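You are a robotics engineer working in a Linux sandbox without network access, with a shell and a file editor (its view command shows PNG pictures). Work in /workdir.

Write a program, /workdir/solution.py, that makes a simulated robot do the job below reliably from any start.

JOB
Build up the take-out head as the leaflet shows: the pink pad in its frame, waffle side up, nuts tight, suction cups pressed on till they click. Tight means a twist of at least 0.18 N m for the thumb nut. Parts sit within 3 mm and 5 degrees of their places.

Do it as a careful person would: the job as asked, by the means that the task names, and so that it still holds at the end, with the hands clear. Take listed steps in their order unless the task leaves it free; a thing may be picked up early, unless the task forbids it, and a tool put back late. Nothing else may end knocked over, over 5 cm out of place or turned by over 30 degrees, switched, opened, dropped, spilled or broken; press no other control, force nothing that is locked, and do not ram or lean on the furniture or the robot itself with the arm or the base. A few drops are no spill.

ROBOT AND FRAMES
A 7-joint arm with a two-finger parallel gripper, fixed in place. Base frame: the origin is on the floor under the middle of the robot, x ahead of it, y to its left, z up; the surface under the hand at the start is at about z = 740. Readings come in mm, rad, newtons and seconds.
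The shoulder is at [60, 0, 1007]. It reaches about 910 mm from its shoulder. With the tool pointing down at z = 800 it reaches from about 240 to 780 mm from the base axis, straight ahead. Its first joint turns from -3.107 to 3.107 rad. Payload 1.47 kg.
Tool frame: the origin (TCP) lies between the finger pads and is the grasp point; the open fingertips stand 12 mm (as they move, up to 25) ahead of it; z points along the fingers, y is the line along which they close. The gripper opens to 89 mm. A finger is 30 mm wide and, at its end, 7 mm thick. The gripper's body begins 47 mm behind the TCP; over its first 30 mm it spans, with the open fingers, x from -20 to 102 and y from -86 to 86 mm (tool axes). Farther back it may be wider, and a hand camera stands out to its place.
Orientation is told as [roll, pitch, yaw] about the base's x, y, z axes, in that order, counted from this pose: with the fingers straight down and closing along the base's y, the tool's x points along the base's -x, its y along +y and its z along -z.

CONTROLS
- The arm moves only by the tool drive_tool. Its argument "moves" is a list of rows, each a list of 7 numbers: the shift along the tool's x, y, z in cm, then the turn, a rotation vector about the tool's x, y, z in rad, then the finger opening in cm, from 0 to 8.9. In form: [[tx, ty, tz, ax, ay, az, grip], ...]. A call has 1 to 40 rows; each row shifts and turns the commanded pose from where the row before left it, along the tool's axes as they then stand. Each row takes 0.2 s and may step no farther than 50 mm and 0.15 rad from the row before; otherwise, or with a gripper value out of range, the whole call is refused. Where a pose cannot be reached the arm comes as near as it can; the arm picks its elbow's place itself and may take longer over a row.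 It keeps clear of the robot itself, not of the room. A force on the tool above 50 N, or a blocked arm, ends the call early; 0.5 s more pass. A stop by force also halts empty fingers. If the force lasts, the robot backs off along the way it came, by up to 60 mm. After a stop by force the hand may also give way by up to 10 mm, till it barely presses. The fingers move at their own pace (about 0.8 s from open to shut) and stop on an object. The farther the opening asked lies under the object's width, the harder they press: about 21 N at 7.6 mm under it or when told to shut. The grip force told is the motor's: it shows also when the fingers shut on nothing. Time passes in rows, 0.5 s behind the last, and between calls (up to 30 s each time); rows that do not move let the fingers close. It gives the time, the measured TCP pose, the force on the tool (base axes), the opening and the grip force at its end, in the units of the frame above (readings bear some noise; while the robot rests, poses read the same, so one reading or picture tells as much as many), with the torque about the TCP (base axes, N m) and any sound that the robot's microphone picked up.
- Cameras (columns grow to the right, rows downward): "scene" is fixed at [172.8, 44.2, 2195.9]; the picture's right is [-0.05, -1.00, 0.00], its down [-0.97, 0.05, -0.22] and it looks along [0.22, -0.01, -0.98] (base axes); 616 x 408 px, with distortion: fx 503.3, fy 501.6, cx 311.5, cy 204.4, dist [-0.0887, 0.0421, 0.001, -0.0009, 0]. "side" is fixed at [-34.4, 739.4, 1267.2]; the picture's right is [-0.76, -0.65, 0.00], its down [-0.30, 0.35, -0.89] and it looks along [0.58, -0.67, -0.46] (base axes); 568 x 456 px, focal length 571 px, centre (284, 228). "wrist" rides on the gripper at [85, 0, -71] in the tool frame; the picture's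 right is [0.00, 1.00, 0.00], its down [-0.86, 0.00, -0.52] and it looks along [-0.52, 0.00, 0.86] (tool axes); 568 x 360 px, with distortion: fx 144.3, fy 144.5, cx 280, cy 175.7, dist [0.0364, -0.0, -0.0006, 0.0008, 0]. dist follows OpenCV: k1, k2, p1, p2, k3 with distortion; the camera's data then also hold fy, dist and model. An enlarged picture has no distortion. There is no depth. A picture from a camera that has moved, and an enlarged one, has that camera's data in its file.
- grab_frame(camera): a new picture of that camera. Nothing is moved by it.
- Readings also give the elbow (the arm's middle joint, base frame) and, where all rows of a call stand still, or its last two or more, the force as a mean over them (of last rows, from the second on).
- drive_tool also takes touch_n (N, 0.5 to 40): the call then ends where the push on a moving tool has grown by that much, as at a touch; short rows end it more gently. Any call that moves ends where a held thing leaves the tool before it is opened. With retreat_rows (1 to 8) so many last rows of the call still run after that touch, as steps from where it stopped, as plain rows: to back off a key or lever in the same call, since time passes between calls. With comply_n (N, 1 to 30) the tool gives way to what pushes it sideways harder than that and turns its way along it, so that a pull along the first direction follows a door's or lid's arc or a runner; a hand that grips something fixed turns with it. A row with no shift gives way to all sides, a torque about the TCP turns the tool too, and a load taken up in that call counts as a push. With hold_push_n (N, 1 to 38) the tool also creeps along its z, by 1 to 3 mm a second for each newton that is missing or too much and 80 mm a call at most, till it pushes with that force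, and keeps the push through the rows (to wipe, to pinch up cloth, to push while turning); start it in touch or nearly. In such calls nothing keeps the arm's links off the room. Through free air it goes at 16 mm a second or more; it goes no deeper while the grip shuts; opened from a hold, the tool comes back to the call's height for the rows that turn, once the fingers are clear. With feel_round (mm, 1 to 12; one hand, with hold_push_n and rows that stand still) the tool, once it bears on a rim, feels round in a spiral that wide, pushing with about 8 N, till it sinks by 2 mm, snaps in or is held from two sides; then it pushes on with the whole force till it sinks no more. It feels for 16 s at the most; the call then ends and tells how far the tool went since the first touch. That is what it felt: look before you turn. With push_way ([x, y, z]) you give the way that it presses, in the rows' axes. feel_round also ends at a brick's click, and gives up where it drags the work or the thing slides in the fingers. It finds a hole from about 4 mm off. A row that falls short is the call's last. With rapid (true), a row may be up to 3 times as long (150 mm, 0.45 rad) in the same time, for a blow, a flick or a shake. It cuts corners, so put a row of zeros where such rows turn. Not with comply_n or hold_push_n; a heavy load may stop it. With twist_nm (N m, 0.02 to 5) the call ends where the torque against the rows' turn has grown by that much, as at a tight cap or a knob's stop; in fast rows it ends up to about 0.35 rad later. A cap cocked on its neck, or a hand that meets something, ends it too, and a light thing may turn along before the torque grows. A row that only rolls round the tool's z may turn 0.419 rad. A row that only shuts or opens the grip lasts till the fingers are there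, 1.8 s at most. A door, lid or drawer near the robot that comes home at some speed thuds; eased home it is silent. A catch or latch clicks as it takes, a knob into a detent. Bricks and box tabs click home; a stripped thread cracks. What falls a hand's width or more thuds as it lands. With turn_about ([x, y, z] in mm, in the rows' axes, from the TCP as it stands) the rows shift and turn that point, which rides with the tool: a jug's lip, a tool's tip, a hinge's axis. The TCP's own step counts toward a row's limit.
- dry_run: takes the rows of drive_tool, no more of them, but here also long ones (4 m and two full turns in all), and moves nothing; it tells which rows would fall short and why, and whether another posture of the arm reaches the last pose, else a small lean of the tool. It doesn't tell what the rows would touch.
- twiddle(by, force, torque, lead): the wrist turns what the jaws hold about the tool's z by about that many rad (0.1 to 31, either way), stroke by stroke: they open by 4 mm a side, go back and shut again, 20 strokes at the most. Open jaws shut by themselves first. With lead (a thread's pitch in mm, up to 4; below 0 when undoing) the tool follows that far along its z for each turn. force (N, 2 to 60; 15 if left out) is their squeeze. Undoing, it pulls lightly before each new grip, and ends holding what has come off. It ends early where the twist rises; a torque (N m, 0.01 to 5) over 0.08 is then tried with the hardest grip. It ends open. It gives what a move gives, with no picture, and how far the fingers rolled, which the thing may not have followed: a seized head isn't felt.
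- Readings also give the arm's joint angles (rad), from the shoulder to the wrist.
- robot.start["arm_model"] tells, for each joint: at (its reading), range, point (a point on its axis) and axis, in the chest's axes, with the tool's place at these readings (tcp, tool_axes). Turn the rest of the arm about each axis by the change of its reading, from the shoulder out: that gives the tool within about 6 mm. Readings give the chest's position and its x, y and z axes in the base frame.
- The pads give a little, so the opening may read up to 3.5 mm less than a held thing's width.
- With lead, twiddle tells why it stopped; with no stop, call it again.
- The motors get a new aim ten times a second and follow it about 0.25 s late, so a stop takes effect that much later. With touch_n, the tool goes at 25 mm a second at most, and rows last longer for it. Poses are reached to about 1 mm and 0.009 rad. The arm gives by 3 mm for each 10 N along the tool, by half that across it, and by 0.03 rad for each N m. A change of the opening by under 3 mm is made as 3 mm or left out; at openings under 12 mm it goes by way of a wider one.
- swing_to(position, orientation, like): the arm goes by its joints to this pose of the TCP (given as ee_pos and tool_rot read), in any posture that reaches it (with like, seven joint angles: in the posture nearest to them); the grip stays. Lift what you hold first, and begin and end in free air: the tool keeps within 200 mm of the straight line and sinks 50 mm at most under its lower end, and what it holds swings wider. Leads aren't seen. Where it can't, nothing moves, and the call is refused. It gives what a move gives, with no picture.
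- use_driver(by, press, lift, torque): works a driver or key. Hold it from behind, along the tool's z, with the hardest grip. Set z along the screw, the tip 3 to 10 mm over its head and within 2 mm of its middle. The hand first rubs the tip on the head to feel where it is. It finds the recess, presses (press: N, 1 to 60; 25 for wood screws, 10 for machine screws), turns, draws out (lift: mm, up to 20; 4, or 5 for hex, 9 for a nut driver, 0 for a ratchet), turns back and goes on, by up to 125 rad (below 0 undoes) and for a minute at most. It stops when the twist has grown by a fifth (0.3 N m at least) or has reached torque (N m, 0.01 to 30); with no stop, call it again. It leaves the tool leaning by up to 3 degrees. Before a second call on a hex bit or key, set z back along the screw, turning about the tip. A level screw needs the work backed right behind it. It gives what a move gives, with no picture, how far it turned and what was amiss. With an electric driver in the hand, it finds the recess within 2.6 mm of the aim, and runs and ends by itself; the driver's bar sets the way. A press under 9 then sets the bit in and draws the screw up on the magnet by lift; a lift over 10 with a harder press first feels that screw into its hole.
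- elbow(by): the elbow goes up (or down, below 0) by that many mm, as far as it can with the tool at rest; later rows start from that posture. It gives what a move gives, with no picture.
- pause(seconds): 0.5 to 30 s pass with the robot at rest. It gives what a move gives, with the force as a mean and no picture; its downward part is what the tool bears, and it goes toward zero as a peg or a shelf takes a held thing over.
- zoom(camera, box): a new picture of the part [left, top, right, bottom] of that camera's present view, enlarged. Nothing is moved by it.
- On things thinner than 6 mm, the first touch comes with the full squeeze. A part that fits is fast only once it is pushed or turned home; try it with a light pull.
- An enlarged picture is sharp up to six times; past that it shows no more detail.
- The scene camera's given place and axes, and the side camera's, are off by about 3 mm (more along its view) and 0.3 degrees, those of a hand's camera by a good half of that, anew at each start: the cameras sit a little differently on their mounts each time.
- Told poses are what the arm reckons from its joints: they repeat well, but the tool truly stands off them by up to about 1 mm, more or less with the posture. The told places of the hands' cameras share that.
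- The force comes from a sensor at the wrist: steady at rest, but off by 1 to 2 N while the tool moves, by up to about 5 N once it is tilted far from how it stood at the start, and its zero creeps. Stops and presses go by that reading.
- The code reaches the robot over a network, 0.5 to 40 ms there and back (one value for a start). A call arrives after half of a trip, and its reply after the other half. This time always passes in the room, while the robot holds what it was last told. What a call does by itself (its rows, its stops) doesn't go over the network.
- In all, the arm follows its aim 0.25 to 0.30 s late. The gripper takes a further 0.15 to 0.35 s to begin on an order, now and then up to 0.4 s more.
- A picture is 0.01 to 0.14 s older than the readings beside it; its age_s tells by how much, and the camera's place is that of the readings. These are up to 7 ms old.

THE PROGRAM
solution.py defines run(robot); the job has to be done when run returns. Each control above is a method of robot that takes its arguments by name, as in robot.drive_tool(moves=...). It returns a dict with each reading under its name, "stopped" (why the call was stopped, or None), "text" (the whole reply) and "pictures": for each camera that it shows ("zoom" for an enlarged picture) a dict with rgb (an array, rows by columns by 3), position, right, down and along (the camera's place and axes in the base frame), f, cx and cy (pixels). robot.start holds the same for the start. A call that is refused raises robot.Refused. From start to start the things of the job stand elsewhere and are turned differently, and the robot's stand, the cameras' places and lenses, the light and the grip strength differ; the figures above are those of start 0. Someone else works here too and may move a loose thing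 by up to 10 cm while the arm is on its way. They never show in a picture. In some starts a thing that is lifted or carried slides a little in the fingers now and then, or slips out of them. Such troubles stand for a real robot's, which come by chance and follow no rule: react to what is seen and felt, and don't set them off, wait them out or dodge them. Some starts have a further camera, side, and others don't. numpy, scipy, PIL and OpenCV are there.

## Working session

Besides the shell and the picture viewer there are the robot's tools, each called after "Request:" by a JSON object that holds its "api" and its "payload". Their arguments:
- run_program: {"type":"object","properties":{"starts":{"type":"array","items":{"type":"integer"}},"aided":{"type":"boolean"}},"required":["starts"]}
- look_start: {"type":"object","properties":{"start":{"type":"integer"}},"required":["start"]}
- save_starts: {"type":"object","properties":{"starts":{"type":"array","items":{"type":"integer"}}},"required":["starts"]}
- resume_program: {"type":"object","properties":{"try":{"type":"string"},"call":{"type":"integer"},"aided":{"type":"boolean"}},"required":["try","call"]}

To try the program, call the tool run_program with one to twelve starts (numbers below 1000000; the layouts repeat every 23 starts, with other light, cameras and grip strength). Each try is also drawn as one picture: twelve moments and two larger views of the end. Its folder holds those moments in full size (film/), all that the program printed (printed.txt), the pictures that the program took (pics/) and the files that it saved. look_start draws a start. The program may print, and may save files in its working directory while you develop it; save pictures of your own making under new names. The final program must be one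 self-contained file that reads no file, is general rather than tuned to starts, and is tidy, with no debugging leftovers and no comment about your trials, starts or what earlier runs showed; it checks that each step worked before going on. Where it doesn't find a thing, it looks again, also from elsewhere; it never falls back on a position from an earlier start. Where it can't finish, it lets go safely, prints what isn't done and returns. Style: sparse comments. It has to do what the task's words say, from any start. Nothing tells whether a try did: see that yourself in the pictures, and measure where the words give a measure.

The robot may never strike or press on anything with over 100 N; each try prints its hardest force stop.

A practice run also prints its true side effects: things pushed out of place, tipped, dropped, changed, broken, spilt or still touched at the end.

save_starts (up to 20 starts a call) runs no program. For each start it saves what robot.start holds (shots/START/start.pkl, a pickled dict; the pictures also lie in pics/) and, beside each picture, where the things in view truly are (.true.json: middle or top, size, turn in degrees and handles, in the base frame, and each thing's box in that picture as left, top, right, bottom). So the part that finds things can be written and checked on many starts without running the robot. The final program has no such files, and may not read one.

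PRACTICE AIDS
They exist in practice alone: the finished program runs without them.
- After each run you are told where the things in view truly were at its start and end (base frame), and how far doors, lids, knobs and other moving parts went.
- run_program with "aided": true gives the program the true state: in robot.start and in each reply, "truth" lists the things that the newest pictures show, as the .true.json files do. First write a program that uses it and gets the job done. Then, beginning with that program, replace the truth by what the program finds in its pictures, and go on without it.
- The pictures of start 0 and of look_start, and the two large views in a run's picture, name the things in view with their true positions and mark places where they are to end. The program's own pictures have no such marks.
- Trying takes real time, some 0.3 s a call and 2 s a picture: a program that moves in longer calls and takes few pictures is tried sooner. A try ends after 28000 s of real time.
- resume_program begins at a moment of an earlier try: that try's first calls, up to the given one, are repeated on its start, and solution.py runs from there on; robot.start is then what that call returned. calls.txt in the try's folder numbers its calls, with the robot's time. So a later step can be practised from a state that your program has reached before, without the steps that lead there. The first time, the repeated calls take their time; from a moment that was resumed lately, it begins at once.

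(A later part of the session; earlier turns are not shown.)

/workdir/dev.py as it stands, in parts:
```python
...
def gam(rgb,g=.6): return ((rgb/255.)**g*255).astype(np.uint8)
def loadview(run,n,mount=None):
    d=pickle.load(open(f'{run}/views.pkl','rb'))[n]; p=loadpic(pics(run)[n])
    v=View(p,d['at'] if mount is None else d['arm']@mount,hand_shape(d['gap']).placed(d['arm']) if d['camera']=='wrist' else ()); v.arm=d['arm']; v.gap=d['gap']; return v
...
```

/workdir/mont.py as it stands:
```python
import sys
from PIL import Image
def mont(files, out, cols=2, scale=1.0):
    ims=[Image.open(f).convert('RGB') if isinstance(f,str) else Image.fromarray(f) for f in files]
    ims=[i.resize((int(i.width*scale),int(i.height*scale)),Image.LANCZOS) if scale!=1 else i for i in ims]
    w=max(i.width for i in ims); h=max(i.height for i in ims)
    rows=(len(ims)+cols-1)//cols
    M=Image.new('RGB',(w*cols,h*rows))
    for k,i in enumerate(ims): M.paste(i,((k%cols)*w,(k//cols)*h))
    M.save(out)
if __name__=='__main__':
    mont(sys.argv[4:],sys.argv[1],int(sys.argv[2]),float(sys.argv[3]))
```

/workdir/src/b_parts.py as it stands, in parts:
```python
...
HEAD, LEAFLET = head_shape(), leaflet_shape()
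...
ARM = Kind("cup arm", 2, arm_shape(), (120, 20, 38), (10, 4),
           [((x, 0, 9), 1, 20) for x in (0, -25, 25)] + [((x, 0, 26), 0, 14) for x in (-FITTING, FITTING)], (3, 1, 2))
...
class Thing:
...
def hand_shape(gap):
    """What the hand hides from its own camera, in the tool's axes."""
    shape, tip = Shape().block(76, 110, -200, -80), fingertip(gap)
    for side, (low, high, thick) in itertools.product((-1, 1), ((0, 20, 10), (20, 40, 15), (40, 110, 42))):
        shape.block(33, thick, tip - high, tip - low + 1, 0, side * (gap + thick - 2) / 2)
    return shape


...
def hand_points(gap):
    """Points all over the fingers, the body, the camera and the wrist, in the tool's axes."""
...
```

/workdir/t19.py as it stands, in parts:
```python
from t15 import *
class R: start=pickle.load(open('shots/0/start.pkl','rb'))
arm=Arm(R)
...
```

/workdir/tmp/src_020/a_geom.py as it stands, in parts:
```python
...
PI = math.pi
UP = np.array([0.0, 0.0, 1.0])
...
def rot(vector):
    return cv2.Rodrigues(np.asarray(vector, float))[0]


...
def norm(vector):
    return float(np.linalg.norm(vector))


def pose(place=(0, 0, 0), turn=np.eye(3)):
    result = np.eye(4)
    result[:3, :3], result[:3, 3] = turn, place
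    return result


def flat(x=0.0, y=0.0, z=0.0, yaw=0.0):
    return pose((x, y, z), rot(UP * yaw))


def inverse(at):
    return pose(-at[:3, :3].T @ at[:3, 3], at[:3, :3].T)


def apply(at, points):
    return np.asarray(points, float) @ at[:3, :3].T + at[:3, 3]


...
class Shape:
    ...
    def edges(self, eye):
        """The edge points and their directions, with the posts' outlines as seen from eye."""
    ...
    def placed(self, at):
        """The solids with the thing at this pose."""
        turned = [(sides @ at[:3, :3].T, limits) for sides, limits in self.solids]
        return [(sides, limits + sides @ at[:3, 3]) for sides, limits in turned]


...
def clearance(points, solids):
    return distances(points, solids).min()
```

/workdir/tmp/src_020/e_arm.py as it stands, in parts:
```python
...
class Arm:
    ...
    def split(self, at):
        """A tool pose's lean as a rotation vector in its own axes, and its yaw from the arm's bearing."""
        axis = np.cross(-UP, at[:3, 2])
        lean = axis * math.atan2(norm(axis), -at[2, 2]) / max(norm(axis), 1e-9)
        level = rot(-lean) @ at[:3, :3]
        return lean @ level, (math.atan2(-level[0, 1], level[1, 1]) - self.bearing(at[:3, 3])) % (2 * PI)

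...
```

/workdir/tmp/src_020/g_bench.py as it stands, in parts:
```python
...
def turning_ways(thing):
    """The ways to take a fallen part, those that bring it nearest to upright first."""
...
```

Request:
{"api": "run_program", "payload": {"starts": [24,32,28,30,33,34,46,48,49,50,53,54]}}

```text
start 24: the program ran to its end; ended at 1056 s after 662 calls; force stops 0; side effects: none; picture: runs/021_start24/film.png
truly, at the start (base frame, mm): backing plate middle [424.0, 230.0, 746.0], turned 35.0 degrees; pink waffle pad middle [592.0, 339.0, 753.0], turned -179.0 degrees; pad frame middle [690.0, 207.0, 747.0], turned -130.0 degrees; cup arm middle [441.0, -62.0, 759.0], turned 69.0 degrees; cup arm middle [499.0, 79.0, 759.0], turned 171.0 degrees; thumb nut middle [595.0, -121.0, 749.0], turned -9.0 degrees; suction cup middle [755.0, 88.0, 751.0], turned -17.0 degrees; thumb nut middle [482.0, -342.0, 749.0], turned 74.0 degrees; suction cup middle [608.0, -403.0, 751.0], turned -38.0 degrees; thumb nut middle [609.0, -187.0, 749.0], turned 69.0 degrees; suction cup middle [479.0, -155.0, 751.0], turned -36.0 degrees; thumb nut middle [733.0, -364.0, 749.0], turned 164.0 degrees; suction cup middle [742.0, -126.0, 751.0], turned -114.0 degrees
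truly, at the end (base frame, mm): backing plate middle [620.0, 19.0, 778.0], turned 90.0 degrees; pink waffle pad middle [620.0, 19.0, 793.0], turned 90.0 degrees; pad frame middle [620.0, 20.0, 791.0], turned -90.0 degrees; cup arm middle [620.0, -88.0, 787.0], turned 90.0 degrees; cup arm middle [621.0, 128.0, 787.0], turned 90.0 degrees; thumb nut middle [620.0, -33.0, 807.0], turned -3.0 degrees; suction cup middle [572.0, -88.0, 809.0], turned -33.0 degrees; thumb nut middle [620.0, -88.0, 791.0], turned 80.0 degrees; suction cup middle [573.0, 128.0, 809.0], turned 7.0 degrees; thumb nut middle [620.0, 73.0, 807.0], turned 39.0 degrees; suction cup middle [669.0, 127.0, 809.0], turned -144.0 degrees; thumb nut middle [620.0, 128.0, 791.0], turned 169.0 degrees; suction cup middle [668.0, -88.0, 809.0], turned -114.0 degrees
Trouble: the suction cup wasn't where it had been.
The take-out head is built.

start 32: the program ran to its end; ended at 1030 s after 662 calls; force stops 0; side effects: none; picture: runs/021_start32/film.png
truly, at the start (base frame, mm): backing plate middle [494.0, 436.0, 746.0], turned 134.0 degrees; pink waffle pad middle [632.0, 393.0, 753.0], turned 75.0 degrees; pad frame middle [783.0, 438.0, 747.0], turned 39.0 degrees; cup arm middle [582.0, -156.0, 759.0], turned 93.0 degrees; cup arm middle [776.0, -183.0, 759.0], turned -171.0 degrees; thumb nut middle [743.0, 27.0, 749.0], turned 118.0 degrees; suction cup middle [750.0, 277.0, 751.0], turned 7.0 degrees; thumb nut middle [689.0, -127.0, 749.0], turned -148.0 degrees; suction cup middle [745.0, 132.0, 751.0], turned 29.0 degrees; thumb nut middle [423.0, -154.0, 749.0], turned -62.0 degrees; suction cup middle [470.0, -239.0, 751.0], turned 81.0 degrees; thumb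 nut middle [439.0, -44.0, 749.0], turned 14.0 degrees; suction cup middle [568.0, 95.0, 751.0], turned -160.0 degrees
truly, at the end (base frame, mm): backing plate middle [670.0, 169.0, 778.0], turned 90.0 degrees; pink waffle pad middle [670.0, 169.0, 793.0], turned 90.0 degrees; pad frame middle [671.0, 169.0, 791.0], turned 90.0 degrees; cup arm middle [670.0, 62.0, 787.0], turned 90.0 degrees; cup arm middle [670.0, 278.0, 787.0], turned -90.0 degrees; thumb nut middle [670.0, 117.0, 807.0], turned 111.0 degrees; suction cup middle [718.0, 278.0, 809.0], turned -99.0 degrees; thumb nut middle [670.0, 223.0, 807.0], turned -176.0 degrees; suction cup middle [718.0, 62.0, 809.0], turned 30.0 degrees; thumb nut middle [670.0, 278.0, 791.0], turned -43.0 degrees; suction cup middle [622.0, 278.0, 809.0], turned 141.0 degrees; thumb nut middle [670.0, 62.0, 791.0], turned 4.0 degrees; suction cup middle [622.0, 62.0, 809.0], turned 169.0 degrees
Trouble: the pad frame slipped out of the fingers.
The take-out head is built.

start 28: the program ran to its end; ended at 1710 s after 1004 calls; force stops 0; side effects: none; picture: runs/021_start28/film.png
truly, at the start (base frame, mm): backing plate middle [445.0, 442.0, 746.0], turned 73.0 degrees; pink waffle pad middle [592.0, 539.0, 753.0], turned 165.0 degrees; pad frame middle [435.0, 606.0, 747.0], turned -137.0 degrees; cup arm middle [488.0, 279.0, 759.0], turned -141.0 degrees; cup arm middle [834.0, 34.0, 759.0], turned -34.0 degrees; thumb nut middle [546.0, 3.0, 749.0], turned -81.0 degrees; suction cup middle [773.0, -58.0, 751.0], turned -38.0 degrees; thumb nut middle [726.0, 64.0, 749.0], turned 88.0 degrees; suction cup middle [609.0, 174.0, 751.0], turned -125.0 degrees; thumb nut middle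 [479.0, 113.0, 749.0], turned -62.0 degrees; suction cup middle [499.0, -141.0, 751.0], turned 12.0 degrees; thumb nut middle [548.0, -163.0, 749.0], turned -174.0 degrees; suction cup middle [646.0, 109.0, 751.0], turned 90.0 degrees
truly, at the end (base frame, mm): backing plate middle [620.0, 320.0, 778.0], turned 90.0 degrees; pink waffle pad middle [620.0, 321.0, 793.0], turned -90.0 degrees; pad frame middle [620.0, 320.0, 791.0], turned -90.0 degrees; cup arm middle [632.0, 228.0, 767.0], turned 101.0 degrees; cup arm middle [427.0, 235.0, 759.0], turned 90.0 degrees; thumb nut middle [546.0, 3.0, 749.0], turned -81.0 degrees; suction cup middle [773.0, -58.0, 751.0], turned -38.0 degrees; thumb nut middle [620.0, 373.0, 807.0], turned 43.0 degrees; suction cup middle [491.0, 118.0, 751.0], turned -125.0 degrees; thumb nut middle [620.0, 267.0, 807.0], turned -68.0 degrees; suction cup middle [499.0, -141.0, 751.0], turned 12.0 degrees; thumb nut middle [548.0, -163.0, 749.0], turned -174.0 degrees; suction cup middle [646.0, 109.0, 751.0], turned 90.0 degrees
Trouble: the cup arm slipped out of the fingers.
Trouble: the cup arm is hemmed in.
Trouble: the cup arm is hemmed in.
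Trouble: the cup arm is hemmed in.
Trouble: the cup arm is hemmed in.
Trouble: the cup arm is hemmed in.
Trouble: the cup arm doesn't go into its place.
Trouble: the cup arm slipped out of the fingers.
Trouble: the cup arm doesn't go into its place.
Trouble: the cup arm doesn't go into its place.
Trouble: the cup arm doesn't go into its place.
Trouble: the cup arm doesn't go into its place.
Not done: cup arm, and the steps after it.
Trouble: the cup arm slipped out of the fingers.

start 30: the program ran to its end; ended at 982 s after 624 calls; force stops 0; side effects: none; picture: runs/021_start30/film.png
truly, at the start (base frame, mm): backing plate middle [594.0, 333.0, 746.0], turned -100.0 degrees; pink waffle pad middle [494.0, 307.0, 753.0], turned -105.0 degrees; pad frame middle [815.0, 377.0, 747.0], turned 10.0 degrees; cup arm middle [549.0, -40.0, 759.0], turned -95.0 degrees; cup arm middle [490.0, -205.0, 759.0], turned -93.0 degrees; thumb nut middle [500.0, 180.0, 749.0], turned -107.0 degrees; suction cup middle [579.0, -312.0, 751.0], turned -58.0 degrees; thumb nut middle [538.0, 22.0, 749.0], turned -113.0 degrees; suction cup middle [491.0, -132.0, 751.0], turned 13.0 degrees; thumb nut middle [434.0, 14.0, 749.0], turned 146.0 degrees; suction cup middle [767.0, -140.0, 751.0], turned 14.0 degrees; thumb nut middle [571.0, -122.0, 749.0], turned -19.0 degrees; suction cup middle [763.0, -261.0, 751.0], turned 77.0 degrees
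truly, at the end (base frame, mm): backing plate middle [620.0, 120.0, 778.0], turned -90.0 degrees; pink waffle pad middle [620.0, 120.0, 793.0], turned -90.0 degrees; pad frame middle [620.0, 120.0, 791.0], turned 90.0 degrees; cup arm middle [620.0, 12.0, 787.0], turned -90.0 degrees; cup arm middle [621.0, 228.0, 787.0], turned -90.0 degrees; thumb nut middle [620.0, 173.0, 807.0], turned -164.0 degrees; suction cup middle [669.0, 228.0, 809.0], turned -14.0 degrees; thumb nut middle [620.0, 67.0, 807.0], turned -137.0 degrees; suction cup middle [572.0, 12.0, 809.0], turned 27.0 degrees; thumb nut middle [620.0, 228.0, 791.0], turned 142.0 degrees; suction cup middle [668.0, 12.0, 809.0], turned 29.0 degrees; thumb nut middle [620.0, 12.0, 791.0], turned -28.0 degrees; suction cup middle [573.0, 228.0, 809.0], turned 92.0 degrees
The take-out head is built.

start 33: the program ran to its end; ended at 1093 s after 681 calls; force stops 0; side effects: none; picture: runs/021_start33/film.png
truly, at the start (base frame, mm): backing plate middle [561.0, 110.0, 746.0], turned -76.0 degrees; pink waffle pad middle [405.0, 52.0, 753.0], turned -76.0 degrees; pad frame middle [688.0, 199.0, 747.0], turned -178.0 degrees; cup arm middle [674.0, -255.0, 759.0], turned -98.0 degrees; cup arm middle [790.0, -451.0, 759.0], turned 54.0 degrees; thumb nut middle [382.0, -209.0, 749.0], turned 125.0 degrees; suction cup middle [759.0, -5.0, 751.0], turned -114.0 degrees; thumb nut middle [702.0, -340.0, 749.0], turned 108.0 degrees; suction cup middle [556.0, -175.0, 751.0], turned -77.0 degrees; thumb nut middle [412.0, -432.0, 749.0], turned 132.0 degrees; suction cup middle [584.0, -419.0, 751.0], turned -12.0 degrees; thumb nut middle [439.0, -150.0, 749.0], turned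 14.0 degrees; suction cup middle [488.0, -313.0, 751.0], turned -13.0 degrees
truly, at the end (base frame, mm): backing plate middle [620.0, -81.0, 778.0], turned -90.0 degrees; pink waffle pad middle [620.0, -81.0, 793.0], turned -90.0 degrees; pad frame middle [620.0, -81.0, 791.0], turned 90.0 degrees; cup arm middle [621.0, -188.0, 787.0], turned -90.0 degrees; cup arm middle [621.0, 28.0, 787.0], turned 90.0 degrees; thumb nut middle [620.0, -27.0, 807.0], turned 109.0 degrees; suction cup middle [573.0, 28.0, 809.0], turned -92.0 degrees; thumb nut middle [620.0, -188.0, 791.0], turned 157.0 degrees; suction cup middle [669.0, -188.0, 809.0], turned -90.0 degrees; thumb nut middle [620.0, 28.0, 791.0], turned 152.0 degrees; suction cup middle [669.0, 28.0, 809.0], turned 18.0 degrees; thumb nut middle [620.0, -133.0, 807.0], turned 5.0 degrees; suction cup middle [573.0, -189.0, 809.0], turned 16.0 degrees
Trouble: the suction cup wasn't where it had been.
The take-out head is built.

start 34: the program ran to its end; ended at 1018 s after 633 calls; force stops 0; side effects: none; picture: runs/021_start34/film.png
truly, at the start (base frame, mm): backing plate middle [724.0, 263.0, 746.0], turned -78.0 degrees; pink waffle pad middle [533.0, 363.0, 753.0], turned 164.0 degrees; pad frame middle [639.0, 495.0, 747.0], turned -128.0 degrees; cup arm middle [454.0, -253.0, 759.0], turned -152.0 degrees; cup arm middle [514.0, 246.0, 759.0], turned 46.0 degrees; thumb nut middle [659.0, 98.0, 749.0], turned -111.0 degrees; suction cup middle [584.0, -47.0, 751.0], turned 12.0 degrees; thumb nut middle [568.0, -282.0, 749.0], turned 179.0 degrees; suction cup middle [491.0, 150.0, 751.0], turned -106.0 degrees; thumb nut middle [716.0, -96.0, 749.0], turned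 125.0 degrees; suction cup middle [609.0, 23.0, 751.0], turned -100.0 degrees; thumb nut middle [473.0, 103.0, 749.0], turned 105.0 degrees; suction cup middle [418.0, -72.0, 751.0], turned 72.0 degrees
truly, at the end (base frame, mm): backing plate middle [620.0, 220.0, 778.0], turned -90.0 degrees; pink waffle pad middle [620.0, 220.0, 793.0], turned 90.0 degrees; pad frame middle [620.0, 220.0, 791.0], turned 90.0 degrees; cup arm middle [621.0, 328.0, 787.0], turned -90.0 degrees; cup arm middle [620.0, 112.0, 787.0], turned -90.0 degrees; thumb nut middle [620.0, 167.0, 807.0], turned 151.0 degrees; suction cup middle [669.0, 328.0, 809.0], turned 28.0 degrees; thumb nut middle [620.0, 112.0, 791.0], turned -159.0 degrees; suction cup middle [572.0, 112.0, 809.0], turned -121.0 degrees; thumb nut middle [620.0, 328.0, 791.0], turned 123.0 degrees; suction cup middle [668.0, 111.0, 809.0], turned -84.0 degrees; thumb nut middle [620.0, 273.0, 807.0], turned 62.0 degrees; suction cup middle [573.0, 328.0, 809.0], turned 118.0 degrees
Trouble: the fingers missed the thumb nut.
Trouble: the thumb nut wasn't where it had been.
The take-out head is built.

start 46: the program ran to its end; ended at 1189 s after 703 calls; force stops 0; side effects: none; picture: runs/021_start46/film.png
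truly, at the start (base frame, mm): backing plate middle [369.0, 247.0, 746.0], turned 30.0 degrees; pink waffle pad middle [527.0, 234.0, 753.0], turned -27.0 degrees; pad frame middle [651.0, 389.0, 747.0], turned 108.0 degrees; cup arm middle [459.0, 24.0, 759.0], turned 163.0 degrees; cup arm middle [843.0, -218.0, 759.0], turned 175.0 degrees; thumb nut middle [552.0, -314.0, 749.0], turned 105.0 degrees; suction cup middle [732.0, 96.0, 751.0], turned 1.0 degrees; thumb nut middle [493.0, -106.0, 749.0], turned -20.0 degrees; suction cup middle [642.0, -158.0, 751.0], turned -175.0 degrees; thumb nut middle [510.0, -208.0, 749.0], turned 112.0 degrees; suction cup middle [320.0, -74.0, 751.0], turned -172.0 degrees; thumb nut middle [571.0, -401.0, 749.0], turned 73.0 degrees; suction cup middle [749.0, -274.0, 751.0], turned 73.0 degrees
truly, at the end (base frame, mm): backing plate middle [620.0, 20.0, 778.0], turned -90.0 degrees; pink waffle pad middle [620.0, 20.0, 793.0], turned -90.0 degrees; pad frame middle [620.0, 20.0, 791.0], turned 90.0 degrees; cup arm middle [621.0, -88.0, 787.0], turned 90.0 degrees; cup arm middle [621.0, 128.0, 787.0], turned 90.0 degrees; thumb nut middle [620.0, -88.0, 791.0], turned 106.0 degrees; suction cup middle [669.0, -88.0, 809.0], turned -13.0 degrees; thumb nut middle [620.0, -33.0, 807.0], turned -32.0 degrees; suction cup middle [573.0, -88.0, 809.0], turned -175.0 degrees; thumb nut middle [620.0, 73.0, 807.0], turned 104.0 degrees; suction cup middle [573.0, 128.0, 809.0], turned -171.0 degrees; thumb nut middle [620.0, 128.0, 791.0], turned 101.0 degrees; suction cup middle [669.0, 128.0, 809.0], turned 132.0 degrees
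Trouble: the cup arm wasn't where it had been.
Trouble: the thumb nut slipped out of the fingers.
Trouble: the thumb nut wasn't where it had been.
Trouble: the thumb nut wasn't where it had been.
The take-out head is built.

start 48: the program ran to its end; ended at 686 s after 403 calls; force stops 0; side effects: none; picture: runs/021_start48/film.png
truly, at the start (base frame, mm): backing plate middle [455.0, 171.0, 746.0], turned -161.0 degrees; pink waffle pad middle [495.0, 274.0, 753.0], turned -8.0 degrees; pad frame middle [645.0, 595.0, 747.0], turned 75.0 degrees; cup arm middle [701.0, 76.0, 759.0], turned -15.0 degrees; cup arm middle [513.0, -49.0, 759.0], turned 0.0 degrees; thumb nut middle [638.0, -200.0, 749.0], turned 99.0 degrees; suction cup middle [778.0, 97.0, 751.0], turned -110.0 degrees; thumb nut middle [668.0, -102.0, 749.0], turned -29.0 degrees; suction cup middle [751.0, -36.0, 751.0], turned 98.0 degrees; thumb nut middle [545.0, 77.0, 749.0], turned 86.0 degrees; suction cup middle [697.0, -207.0, 751.0], turned -62.0 degrees; thumb nut middle [422.0, 76.0, 749.0], turned -150.0 degrees; suction cup middle [761.0, 162.0, 751.0], turned -155.0 degrees
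truly, at the end (base frame, mm): backing plate middle [620.0, 220.0, 778.0], turned -90.0 degrees; pink waffle pad middle [620.0, 220.0, 793.0], turned -90.0 degrees; pad frame middle [621.0, 220.0, 791.0], turned 90.0 degrees; cup arm middle [676.0, 85.0, 750.0], turned 166.0 degrees; cup arm middle [513.0, -49.0, 759.0], turned 0.0 degrees; thumb nut middle [638.0, -200.0, 749.0], turned 99.0 degrees; suction cup middle [778.0, 97.0, 751.0], turned -110.0 degrees; thumb nut middle [668.0, -102.0, 749.0], turned -29.0 degrees; suction cup middle [751.0, -36.0, 751.0], turned 98.0 degrees; thumb nut middle [620.0, 167.0, 807.0], turned 77.0 degrees; suction cup middle [697.0, -207.0, 751.0], turned -62.0 degrees; thumb nut middle [620.0, 273.0, 807.0], turned 154.0 degrees; suction cup middle [761.0, 162.0, 751.0], turned -155.0 degrees
Trouble: the cup arm slipped out of the fingers.
Trouble: the arm was stopped: stopped in row 6: the force on the tool changed by as much as was asked; the commanded pose now lies on the row's line, as far along as the tool got.
Trouble: the arm was stopped: stopped in row 6: the force on the tool changed by as much as was asked; the commanded pose now lies on the row's line, as far along as the tool got.
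Trouble: the arm was stopped: stopped in row 6: the force on the tool changed by as much as was asked; the commanded pose now lies on the row's line, as far along as the tool got.
Trouble: the arm was stopped: stopped in row 6: the force on the tool changed by as much as was asked; the commanded pose now lies on the row's line, as far along as the tool got.
Trouble: the arm was stopped: stopped in row 6: the force on the tool changed by as much as was asked; the commanded pose now lies on the row's line, as far along as the tool got.
Trouble: the arm was stopped: stopped in row 6: the force on the tool changed by as much as was asked; the commanded pose now lies on the row's line, as far along as the tool got.
Trouble: the arm was stopped: stopped in row 6: the force on the tool changed by as much as was asked; the commanded pose now lies on the row's line, as far along as the tool got.
Trouble: the arm was stopped: stopped in row 6: the force on the tool changed by as much as was asked; the commanded pose now lies on the row's line, as far along as the tool got.
Trouble: the arm was stopped: stopped in row 6: the force on the tool changed by as much as was asked; the commanded pose now lies on the row's line, as far along as the tool got.
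Trouble: the arm was stopped: stopped in row 6: the force on the tool changed by as much as was asked; the commanded pose now lies on the row's line, as far along as the tool got.
Trouble: the arm was stopped: stopped in row 6: the force on the tool changed by as much as was asked; the commanded pose now lies on the row's line, as far along as the tool got.
Not done: room for the arms, and the steps after it.

start 49: the program ran to its end; ended at 1020 s after 637 calls; force stops 0; side effects: none; picture: runs/021_start49/film.png
truly, at the start (base frame, mm): backing plate middle [446.0, 336.0, 746.0], turned -161.0 degrees; pink waffle pad middle [732.0, 294.0, 753.0], turned 149.0 degrees; pad frame middle [651.0, 429.0, 747.0], turned -38.0 degrees; cup arm middle [734.0, 83.0, 759.0], turned -99.0 degrees; cup arm middle [352.0, -89.0, 759.0], turned -47.0 degrees; thumb nut middle [439.0, 97.0, 749.0], turned -42.0 degrees; suction cup middle [564.0, 32.0, 751.0], turned -123.0 degrees; thumb nut middle [545.0, 130.0, 749.0], turned -15.0 degrees; suction cup middle [562.0, -123.0, 751.0], turned -11.0 degrees; thumb nut middle [500.0, 235.0, 749.0], turned 3.0 degrees; suction cup middle [708.0, -111.0, 751.0], turned -34.0 degrees; thumb nut middle [530.0, -184.0, 749.0], turned 19.0 degrees; suction cup middle [722.0, -5.0, 751.0], turned -164.0 degrees
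truly, at the end (base frame, mm): backing plate middle [620.0, 219.0, 778.0], turned -90.0 degrees; pink waffle pad middle [621.0, 219.0, 793.0], turned 90.0 degrees; pad frame middle [621.0, 220.0, 791.0], turned -90.0 degrees; cup arm middle [621.0, 112.0, 787.0], turned -90.0 degrees; cup arm middle [621.0, 328.0, 787.0], turned -90.0 degrees; thumb nut middle [620.0, 112.0, 791.0], turned -69.0 degrees; suction cup middle [573.0, 112.0, 809.0], turned -138.0 degrees; thumb nut middle [620.0, 167.0, 807.0], turned -36.0 degrees; suction cup middle [573.0, 328.0, 809.0], turned 5.0 degrees; thumb nut middle [620.0, 273.0, 807.0], turned -71.0 degrees; suction cup middle [669.0, 328.0, 809.0], turned 11.0 degrees; thumb nut middle [620.0, 328.0, 791.0], turned 42.0 degrees; suction cup middle [669.0, 112.0, 809.0], turned -163.0 degrees
Trouble: the suction cup wasn't where it had been.
The take-out head is built.

start 50: the program ran to its end; ended at 975 s after 612 calls; force stops 0; side effects: none; picture: runs/021_start50/film.png
truly, at the start (base frame, mm): backing plate middle [401.0, 457.0, 746.0], turned -27.0 degrees; pink waffle pad middle [749.0, 298.0, 753.0], turned -110.0 degrees; pad frame middle [604.0, 584.0, 747.0], turned 78.0 degrees; cup arm middle [510.0, 186.0, 759.0], turned -116.0 degrees; cup arm middle [554.0, 108.0, 759.0], turned 95.0 degrees; thumb nut middle [579.0, 20.0, 749.0], turned -172.0 degrees; suction cup middle [656.0, -69.0, 751.0], turned -120.0 degrees; thumb nut middle [527.0, -46.0, 749.0], turned -132.0 degrees; suction cup middle [510.0, 53.0, 751.0], turned 31.0 degrees; thumb nut middle [675.0, 170.0, 749.0], turned -152.0 degrees; suction cup middle [388.0, 219.0, 751.0], turned -1.0 degrees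; thumb nut middle [610.0, -217.0, 749.0], turned 27.0 degrees; suction cup middle [664.0, -123.0, 751.0], turned -19.0 degrees
truly, at the end (base frame, mm): backing plate middle [620.0, 269.0, 778.0], turned -90.0 degrees; pink waffle pad middle [620.0, 270.0, 793.0], turned -90.0 degrees; pad frame middle [620.0, 270.0, 791.0], turned 90.0 degrees; cup arm middle [621.0, 378.0, 787.0], turned -90.0 degrees; cup arm middle [621.0, 162.0, 787.0], turned 90.0 degrees; thumb nut middle [620.0, 323.0, 807.0], turned 140.0 degrees; suction cup middle [669.0, 162.0, 809.0], turned -104.0 degrees; thumb nut middle [620.0, 162.0, 791.0], turned -145.0 degrees; suction cup middle [573.0, 162.0, 809.0], turned 30.0 degrees; thumb nut middle [620.0, 217.0, 807.0], turned -90.0 degrees; suction cup middle [669.0, 377.0, 809.0], turned 61.0 degrees; thumb nut middle [620.0, 378.0, 791.0], turned 50.0 degrees; suction cup middle [573.0, 378.0, 809.0], turned 42.0 degrees
The take-out head is built.

start 53: the program ran to its end; ended at 994 s after 632 calls; force stops 0; side effects: none; picture: runs/021_start53/film.png
truly, at the start (base frame, mm): backing plate middle [594.0, 332.0, 746.0], turned -100.0 degrees; pink waffle pad middle [494.0, 307.0, 753.0], turned -105.0 degrees; pad frame middle [816.0, 377.0, 747.0], turned 10.0 degrees; cup arm middle [549.0, -40.0, 759.0], turned -95.0 degrees; cup arm middle [490.0, -205.0, 759.0], turned -93.0 degrees; thumb nut middle [500.0, 179.0, 749.0], turned -107.0 degrees; suction cup middle [579.0, -312.0, 751.0], turned -58.0 degrees; thumb nut middle [538.0, 21.0, 749.0], turned -113.0 degrees; suction cup middle [490.0, -132.0, 751.0], turned 13.0 degrees; thumb nut middle [434.0, 14.0, 749.0], turned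 146.0 degrees; suction cup middle [767.0, -140.0, 751.0], turned 14.0 degrees; thumb nut middle [571.0, -122.0, 749.0], turned -19.0 degrees; suction cup middle [763.0, -261.0, 751.0], turned 77.0 degrees
truly, at the end (base frame, mm): backing plate middle [620.0, 120.0, 778.0], turned -90.0 degrees; pink waffle pad middle [620.0, 120.0, 793.0], turned -90.0 degrees; pad frame middle [620.0, 120.0, 791.0], turned 90.0 degrees; cup arm middle [620.0, 12.0, 787.0], turned -90.0 degrees; cup arm middle [621.0, 228.0, 787.0], turned -90.0 degrees; thumb nut middle [620.0, 173.0, 807.0], turned -158.0 degrees; suction cup middle [573.0, 228.0, 809.0], turned 18.0 degrees; thumb nut middle [620.0, 67.0, 807.0], turned -133.0 degrees; suction cup middle [572.0, 12.0, 809.0], turned 28.0 degrees; thumb nut middle [620.0, 228.0, 791.0], turned 136.0 degrees; suction cup middle [669.0, 228.0, 809.0], turned 42.0 degrees; thumb nut middle [620.0, 12.0, 791.0], turned -25.0 degrees; suction cup middle [668.0, 12.0, 809.0], turned 92.0 degrees
Trouble: the fingers missed the suction cup.
Trouble: the suction cup wasn't where it had been.
The take-out head is built.

start 54: the program ran to its end; ended at 1037 s after 647 calls; force stops 0; side effects: none; picture: runs/021_start54/film.png
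truly, at the start (base frame, mm): backing plate middle [732.0, 271.0, 746.0], turned -72.0 degrees; pink waffle pad middle [507.0, 362.0, 753.0], turned 176.0 degrees; pad frame middle [606.0, 534.0, 747.0], turned -105.0 degrees; cup arm middle [607.0, -275.0, 759.0], turned -58.0 degrees; cup arm middle [424.0, 265.0, 759.0], turned -2.0 degrees; thumb nut middle [428.0, -246.0, 749.0], turned 158.0 degrees; suction cup middle [652.0, 32.0, 751.0], turned -149.0 degrees; thumb nut middle [772.0, -52.0, 749.0], turned 39.0 degrees; suction cup middle [530.0, -139.0, 751.0], turned 67.0 degrees; thumb nut middle [557.0, 87.0, 749.0], turned 70.0 degrees; suction cup middle [525.0, -55.0, 751.0], turned 25.0 degrees; thumb nut middle [691.0, -139.0, 749.0], turned -140.0 degrees; suction cup middle [653.0, -78.0, 751.0], turned 150.0 degrees
truly, at the end (base frame, mm): backing plate middle [621.0, 220.0, 778.0], turned -90.0 degrees; pink waffle pad middle [621.0, 220.0, 793.0], turned 90.0 degrees; pad frame middle [620.0, 219.0, 791.0], turned -90.0 degrees; cup arm middle [620.0, 328.0, 787.0], turned -90.0 degrees; cup arm middle [620.0, 112.0, 787.0], turned -90.0 degrees; thumb nut middle [620.0, 328.0, 791.0], turned -164.0 degrees; suction cup middle [572.0, 112.0, 809.0], turned -149.0 degrees; thumb nut middle [620.0, 273.0, 807.0], turned -2.0 degrees; suction cup middle [668.0, 328.0, 809.0], turned 98.0 degrees; thumb nut middle [620.0, 167.0, 807.0], turned 94.0 degrees; suction cup middle [572.0, 328.0, 809.0], turned 55.0 degrees; thumb nut middle [620.0, 112.0, 791.0], turned -133.0 degrees; suction cup middle [668.0, 111.0, 809.0], turned 150.0 degrees
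The take-out head is built.
```

```bash
cd /workdir; python summ.py 021 28 48 | sed 's/the arm was stopped: stopped in row.*got\./TOUCH/; s/stopped: stopped in row[^]]*\]/TOUCH]/g' | cut -c1-2600; grep -v "^  #" runs/021_start48/log.txt | sed -n '/slipped/,$p' | head -16 | cut -c1-200;  grep -m1 -B6 "TROUBLE.*stopped in row" runs/021_start48/log.txt | cut -c1-160
```

```text
== start 28 upd  |42 plate:  |85 pad: fetch(pad) set_down  |147 frame: e0.79  |180 nut: tight  |316 nut: tight fetch(cup) set_down  |491 arm: [T@507 the cup arm slipped out of the fingers] search upd upd loc(arm 623.2,231.9,786.2 up-1.0 w0.79)  |544 arm: fetch(arm) drag(arm) e0.75 [T@579 the cup arm is hemmed in]  |583 arm: fetch(arm) drag(arm) e0.75 [T@606 the cup arm is hemmed in]  |610 arm: fetch(arm) drag(arm) e0.75 [T@631 the cup arm is hemmed in]  |635 arm: fetch(arm) drag(arm) e0.72 [T@652 the cup arm is hemmed in]  |656 arm: fetch(arm) set_down fetch(arm) drag(arm) e0.71 e0.62 [T@722 the cup arm is hemmed in]  |725 arm: rub! rub! rub! rub! rub! rub! rub! rub! rub! rub! rub! [T@892 the cup arm doesn't go into its place] set_down [T@897 the cup arm slipped out of the fingers] search upd loc(arm 451.4,234.5,742.2 up1.0 w1.36)  |919 arm: rub! rub! rub! rub! rub! rub! rub! rub! rub! rub! rub! [T@1110 the cup arm doesn't go into its place] set_down  |1126 arm: rub! rub! rub! rub! rub! rub! rub! rub! rub! rub! rub! [T@1284 the cup arm doesn't go into its place] set_down  |1301 arm: rub! rub! rub! rub! rub! rub! rub! rub! rub! rub! rub! [T@1465 the cup arm doesn't go into its place] set_down  |1482 arm: rub! rub! rub! rub! rub! rub! rub! rub! rub! rub! rub! [T@1645 the cup arm doesn't go into its place] set_down heard:thud [T@1650 the cup arm slipped out of the fingers] search upd loc(arm 426.8,235.9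,741.7 up1.0 w1.34)
== start 48 upd  |46 plate: rub  |94 pad:  |123 frame:  |158 nut: tight  |292 nut: tight fetch(arm) set_down [T@448 the cup arm slipped out of the fingers] search upd upd loc(arm 694.3,82.0,750.8 up-0.0 w1.41) fetch(arm) [T@526 the arm was TOUCH] fetch(arm) [T@541 the arm was TOUCH] fetch(arm) [T@555 the arm was TOUCH] fetch(arm) [T@570 the arm was TOUCH] fetch(arm) [T@585 the arm was TOUCH] fetch(arm) [T@600 the arm was TOUCH] fetch(arm) [T@615 the arm was TOUCH] fetch(arm) [T@630 the arm was TOUCH] fetch(arm) [T@644 the arm was TOUCH] fetch(arm) [T@660 the arm was TOUCH] fetch(arm) [T@675 the arm was TOUCH]
TROUBLE in clear_arms_way the cup arm slipped out of the fingers
CLEAR_HAND
FIND_LOST
SEARCH cup arm [673.4, 84.3, 759.0]
UPDATE . -> .
LOOSE nut(637,-193,740) nut(667,-98,740) cup(777,98,740) cup(760,163,740) cup(750,-33,740) cup(696,-203,740) arm(514,-47,740)
UPDATE . -> .
LOOSE nut(637,-193,740) nut(667,-98,740) cup(750,-33,740) cup(777,98,740) cup(696,-203,740) cup(760,163,740) arm(514,-47,740)
IDENTIFY cup arm [673.4, 84.3, 759.0]
LOCATE 3 <cup arm [694.3 82.0 750.8 y1.348 l1.570]> up [0.0, -1.0, -0.0] worth 1.41 cpu 75.53
CLEAR_ARMS_WAY
FETCH <cup arm [694.3 82.0 749.7 y1.348 l1.571]>
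PICK <cup arm [694.3 82.0 749.7 y1.348 l1.571]>
EXAMINE <cup arm [694.3 82.0 749.7 y1.348 l1.571]> [694.3 82.0 749.7 y1.348 l1.571] -> ([694.0 82.3 749.7 y1.349 l1.571] 0.83)
APPROACH <cup arm [694.0 82.3 749.7 y1.349 l1.571]> . -> Way([647.1 43.5 769.0 y-0.221 l0.942] 23.0 [-48.2 -19.3 37.3 y-1.571 l0.628])
TROUBLE in clear_arms_way the arm was stopped: stopped in row 6: the force on the tool changed by as much as was asked; the commanded pose now lies on the row's line, as far along as the tool got
  #305 dr 6  t522 628.6 48.0 806.5 | 0.0 0.94 2.92 F 0.3 -0.2 0.2 Mz 0.03 g 22.8 0.0 q3 2.66  
  #306 zoom wrist pic 58
EXAMINE <cup arm [694.3 82.0 749.7 y1.348 l1.571]> [694.3 82.0 749.7 y1.348 l1.571] -> ([694.0 82.3 749.7 y1.349 l1.571] 0.83)
  #307 dr 1  t524 634.3 47.1 795.2 | 0.0 0.95 2.92 F 0.2 -0.2 0.2 Mz 0.02 g 22.8 0.1 q3 2.67  
APPROACH <cup arm [694.0 82.3 749.7 y1.349 l1.571]> . -> Way([647.1 43.5 769.0 y-0.221 l0.942] 23.0 [-48.2 -19.3 37.3 y-1.571 l0.628])
  #308 dr 6 touch_n=5 t526 644.5 43.8 776.1 | -0.01 0.94 2.91 F 1.5 -1.3 2.5 Mz -0.03 g 22.8 0.2 q3 2.66 TOUCH 
TROUBLE in clear_arms_way the arm was stopped: stopped in row 6: the force on the tool changed by as much as was asked; the commanded pose now lies on the row's
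```

```bash
cd /workdir; export OMP_NUM_THREADS=1; grep -n "IDENTIFY\|LOCATE\|zoom" runs/021_start28/log.txt | grep -A4 -m1 IDENTIFY | cut -c1-120; grep -v "^  #" runs/021_start28/log.txt | grep -A14 "^SET_DOWN" | sed -n '/cup arm/p' | sed -n '10,22p' | cut -c1-170; cat > t20.py <<'EOF'
from dev import *
import re
def after(run,pat,k=0):
    L=open(run+'/log.txt').read().split('\n'); i=[i for i,l in enumerate(L) if re.match(pat,l)][k]
    return [int(l.split()[-1]) for l in L[i:] if ' zoom ' in l]
if __name__=='__main__':
    ims=[]
    run='runs/021_start48'; ns=after(run,'IDENTIFY')[:4]
    ims+=[cv2.resize(gam(loadview(run,n).rgb),(400,254),interpolation=cv2.INTER_AREA) for n in ns]
    run='runs/021_start28'; ns=after(run,'IDENTIFY')[:3]+after(run,'INSERT',6)[:1]
    ims+=[cv2.resize(gam(loadview(run,n).rgb),(400,254),interpolation=cv2.INTER_AREA) for n in ns]
    mont(ims,'tmp/a.png',4)
EOF
cp t20.py logpics.py; python t20.py
```

```text
427:IDENTIFY cup arm [619.3, 212.9, 759.0]
430:  #329 zoom wrist pic 56
433:  #332 zoom wrist pic 57
437:  #336 zoom wrist pic 58
438:LOCATE 3 <cup arm [623.2 231.9 786.2 y0.437 l0.073]> up [0.01, -0.07, -1.0] worth 0.79 cpu 55.33
DRAG <cup arm [623.2 231.4 786.0 y0.434 l0.073]>
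EXAMINE <cup arm [623.2 231.4 786.0 y0.434 l0.073]> [623.2 231.4 786.0 y0.434 l0.073] -> ([623.9 231.4 786.1 y0.432 l0.073] 0.71)
EXAMINE <cup arm [623.9 231.4 786.1 y0.432 l0.073]> [623.9 231.4 786.1 y0.432 l0.073] -> ([623.5 232.4 786.3 y0.427 l0.073] 0.62)
APPROACH <cup arm [623.5 232.4 786.3 y0.427 l0.073]> . -> Way([579.1 214.2 810.3 y-1.107 l0.000] 0 None)
TROUBLE in lay the cup arm is hemmed in
LAY cup arm [619.0 212.7 768.2 y3.141 l0.000] 28.5
PICK <cup arm [399.9 0.1 740.0 y1.049 l0.000]> [619.0 212.7 768.2 y3.141 l0.000]
EXAMINE <cup arm [399.9 0.1 740.0 y1.049 l0.000]> [399.9 0.1 740.0 y1.049 l0.000] -> ([399.9 0.7 740.1 y1.046 l0.000] 0.89)
APPROACH <cup arm [399.9 0.7 740.1 y1.046 l0.000]> . -> Way([429.8 52.5 771.2 y-2.095 l0.700] 29.0 [59.8 0.0 31.1 y3.142 l0.700])
TROUBLE in clear_hand the cup arm slipped out of the fingers
SEARCH cup arm [340.7, 239.8, 759.0]
IDENTIFY cup arm [451.34, 233.89, 759.05]
LOCATE 3 <cup arm [451.4 234.5 742.2 y-0.026 l0.015]> up [0.01, 0.01, 1.0] worth 1.36 cpu 42.31
```

View /workdir/tmp/a.png

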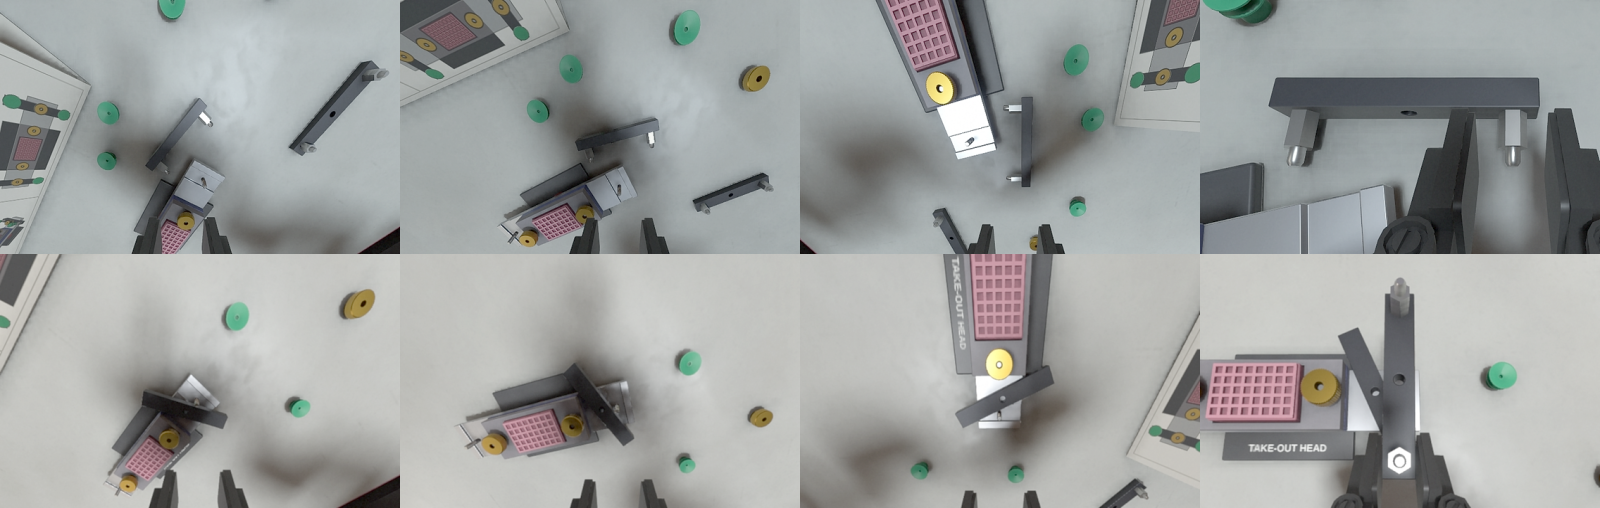

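```bash
cd /workdir; export OMP_NUM_THREADS=1; python summ.py 021 34 53 46 | sed 's/|[0-9]* \(plate\|pad\|frame\|nut\|arm\|cup\): \+\(tight \)\?\( \?[ie]0\.[0-9]* \?\)* *|/|/g' | cut -c1-900; grep -B9 -m1 "fingers missed" runs/021_start34/log.txt | cut -c1-150 | grep -v zoom;  sed -n '/^FETCH <cup arm .694/,$p' runs/021_start48/log.txt | grep -o "#[0-9]* [a-z]* [0-9]*\|q3 [-0-9.]*" | paste -sd' ' | cut -c1-420; for f in runs/0{19,21}_start*/log.txt; do echo -n "$(grep -o 'q3 [-0-9.]*' $f | awk '{a=$2<0?-$2:$2; if(a>m)m=a} END{print m}') "; done
cat > t20.py <<'EOF'
from dev import *
class R: start=pickle.load(open('shots/0/start.pkl','rb'))
arm=Arm(R)
at=pose((694.0,82.3,749.7),rot(UP*-.222)@rot((PI/2,0,0))); 
for flip in (0,PI):
  th=Thing(ARM,at@flat(yaw=flip))
  for w in list(turning_ways(th))[:400]:
    t=w.tools[0]
    if norm(t[:3,3]-(647.1,43.5,769))<1.5:
        h=inverse(th.at)@t; print('tool',t[:3,3].round(1),'points->arm',clearance(apply(h,hand_points(23)),ARM.shape.solids).round(1),'arm->fingers',clearance(ARM.shape.points,hand_shape(23).placed(h)).round(1), 'head',clearance(apply(t,hand_points(23)),HEAD.placed(flat(620,220,740,PI/2))).round(1), clearance(apply(flat(620,220,740,PI/2),HEAD.edges(np.array([0,300,100.]))[0]),hand_shape(23).placed(t)).round(1))
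EOF
python t20.py
```

```text
== start 34 upd  |49 plate: rub rub  |145 frame:  |326 nut: tight  |506 arm:  |540 nut: [T@549 the fingers missed the thumb nut]  |553 nut: e0.77 tight  |701 nut: e0.01 [T@705 the thumb nut wasn't where it had been] search upd loc(nut 638.7,-127.5,740.3 up1.0 w1.07)  |876 cup:  |942 cup:  |979 cup: i0.44
== start 53 upd  |91 pad:  |150 nut: tight  |432 arm:  |492 nut: tight  |807 cup:  |836 cup: [T@846 the fingers missed the suction cup]  |884 cup: i0.44  |920 cup: e0.25 [T@924 the suction cup wasn't where it had been] search upd loc(cup 710.5,-130.3,741.8 up1.0 w1.25)  |946 cup:
== start 46 upd  |95 pad:  |152 nut: e0.60 tight  |429 arm: e0.13 [T@434 the cup arm wasn't where it had been] search upd loc(arm 448.3,-47.5,740.2 up1.0 w1.56)  |513 arm: fetch(arm) drag(arm) e0.78 search upd loc(arm 730.8,-173.4,741.0 up1.0 w1.57) rub  |792 nut: [T@805 the thumb nut slipped out of the fingers] search upd loc(nut 572.3,-397.2,740.8 up0.97 w1.0)  |825 nut: fetch(nut) e0.44 [T@842 the thumb nut wasn't where it had been] search upd loc(nut 572.1,-397.2,741.2 up0.97 w0.97)  |860 nut: fetch(nut) e0.45 [T@876 the thumb nut wasn't where it had been] search upd loc(nut 571.8,-401.5,740.4 up1.0 w1.14)  |1051 cup: e0.76  |1110 cup:  |1146 cup: i0.40 i0.38
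PICK <thumb nut [717.3 -95.1 740.0 y3.142 l0.000]> [619.7 112.2 782.2 y1.569 l0.000]
  #333 dr 11  t543 717.5 -93.8 885.2 | -0.0 0.0 2.36 F -0.2 0.2 -0.2 Mz 0.0 g 35.1 0.0 q3 -0.05  
  #334 dr 5  t544 717.3 -95.7 824.0 | 0.0 0.0 2.35 F -0.4 0.1 0.0 Mz -0.01 g 35.1 0.0 q3 -0.06  
EXAMINE <thumb nut [717.3 -95.1 740.0 y3.142 l0.000]> [717.3 -95.1 740.0 y3.142 l0.000] -> ([716.1 -95.6 740.0 y3.142 l0.000] 0.83)
  #336 dr 1  t546 716.0 -97.0 809.5 | 0.0 0.0 2.35 F -0.4 0.1 0.3 Mz -0.01 g 35.1 0.1 q3 -0.05  
APPROACH <thumb nut [716.1 -95.6 740.0 y3.142 l0.000]> . -> Way([716.1 -95.6 776.3 y-0.785 l0.000] 35.0 [0.0 0.0 36.3 y3.142 l0.000])
  #337 dr 7 touch_n=5 t548 716.5 -96.4 776.1 | 0.0 0.0 2.35 F -0.4 0.0 0.3 Mz 0.0 g 35.1 0.1 q3 -0.05  
  #338 dr 2  t549 716.5 -96.4 776.1 | 0.0 0.0 2.35 F -0.3 0.1 0.2 Mz 0.0 g 0.0 19.9 q3 -0.05  
TROUBLE in screw the fingers missed the thumb nut
#303 dr 20 q3 2.62 #304 el 0 q3 2.62 #305 dr 6 q3 2.66 #306 zoom  #307 dr 1 q3 2.67 #308 dr 6 q3 2.66 #309 dr 2 q3 2.67 #310 dr 4 q3 2.62 #311 dr 4 q3 2.45 #312 dr 16 q3 2.48 #313 dr 6 q3 2.64 #314 zoom  #315 dr 1 q3 2.65 #316 dr 6 q3 2.63 #317 dr 2 q3 2.62 #318 dr 4 q3 2.58 #319 dr 4 q3 2.4 #320 dr 15 q3 2.4 #321 el 0 q3 2.63 #322 dr 6 q3 2.64 #323 zoom  #324 dr 1 q3 2.65 #325 dr 6 q3 2.63 #326 dr 2 q3 2.63 #327 dr 
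0.97 0.81 2.99 0.41 0.7 1.39 0.74 0.78 0.7 0.4 0.74 1.0 1.01 2.96 0.73 0.91 0.8 0.69 0.59 3.02 0.67 0.76 0.93 3.05 
```

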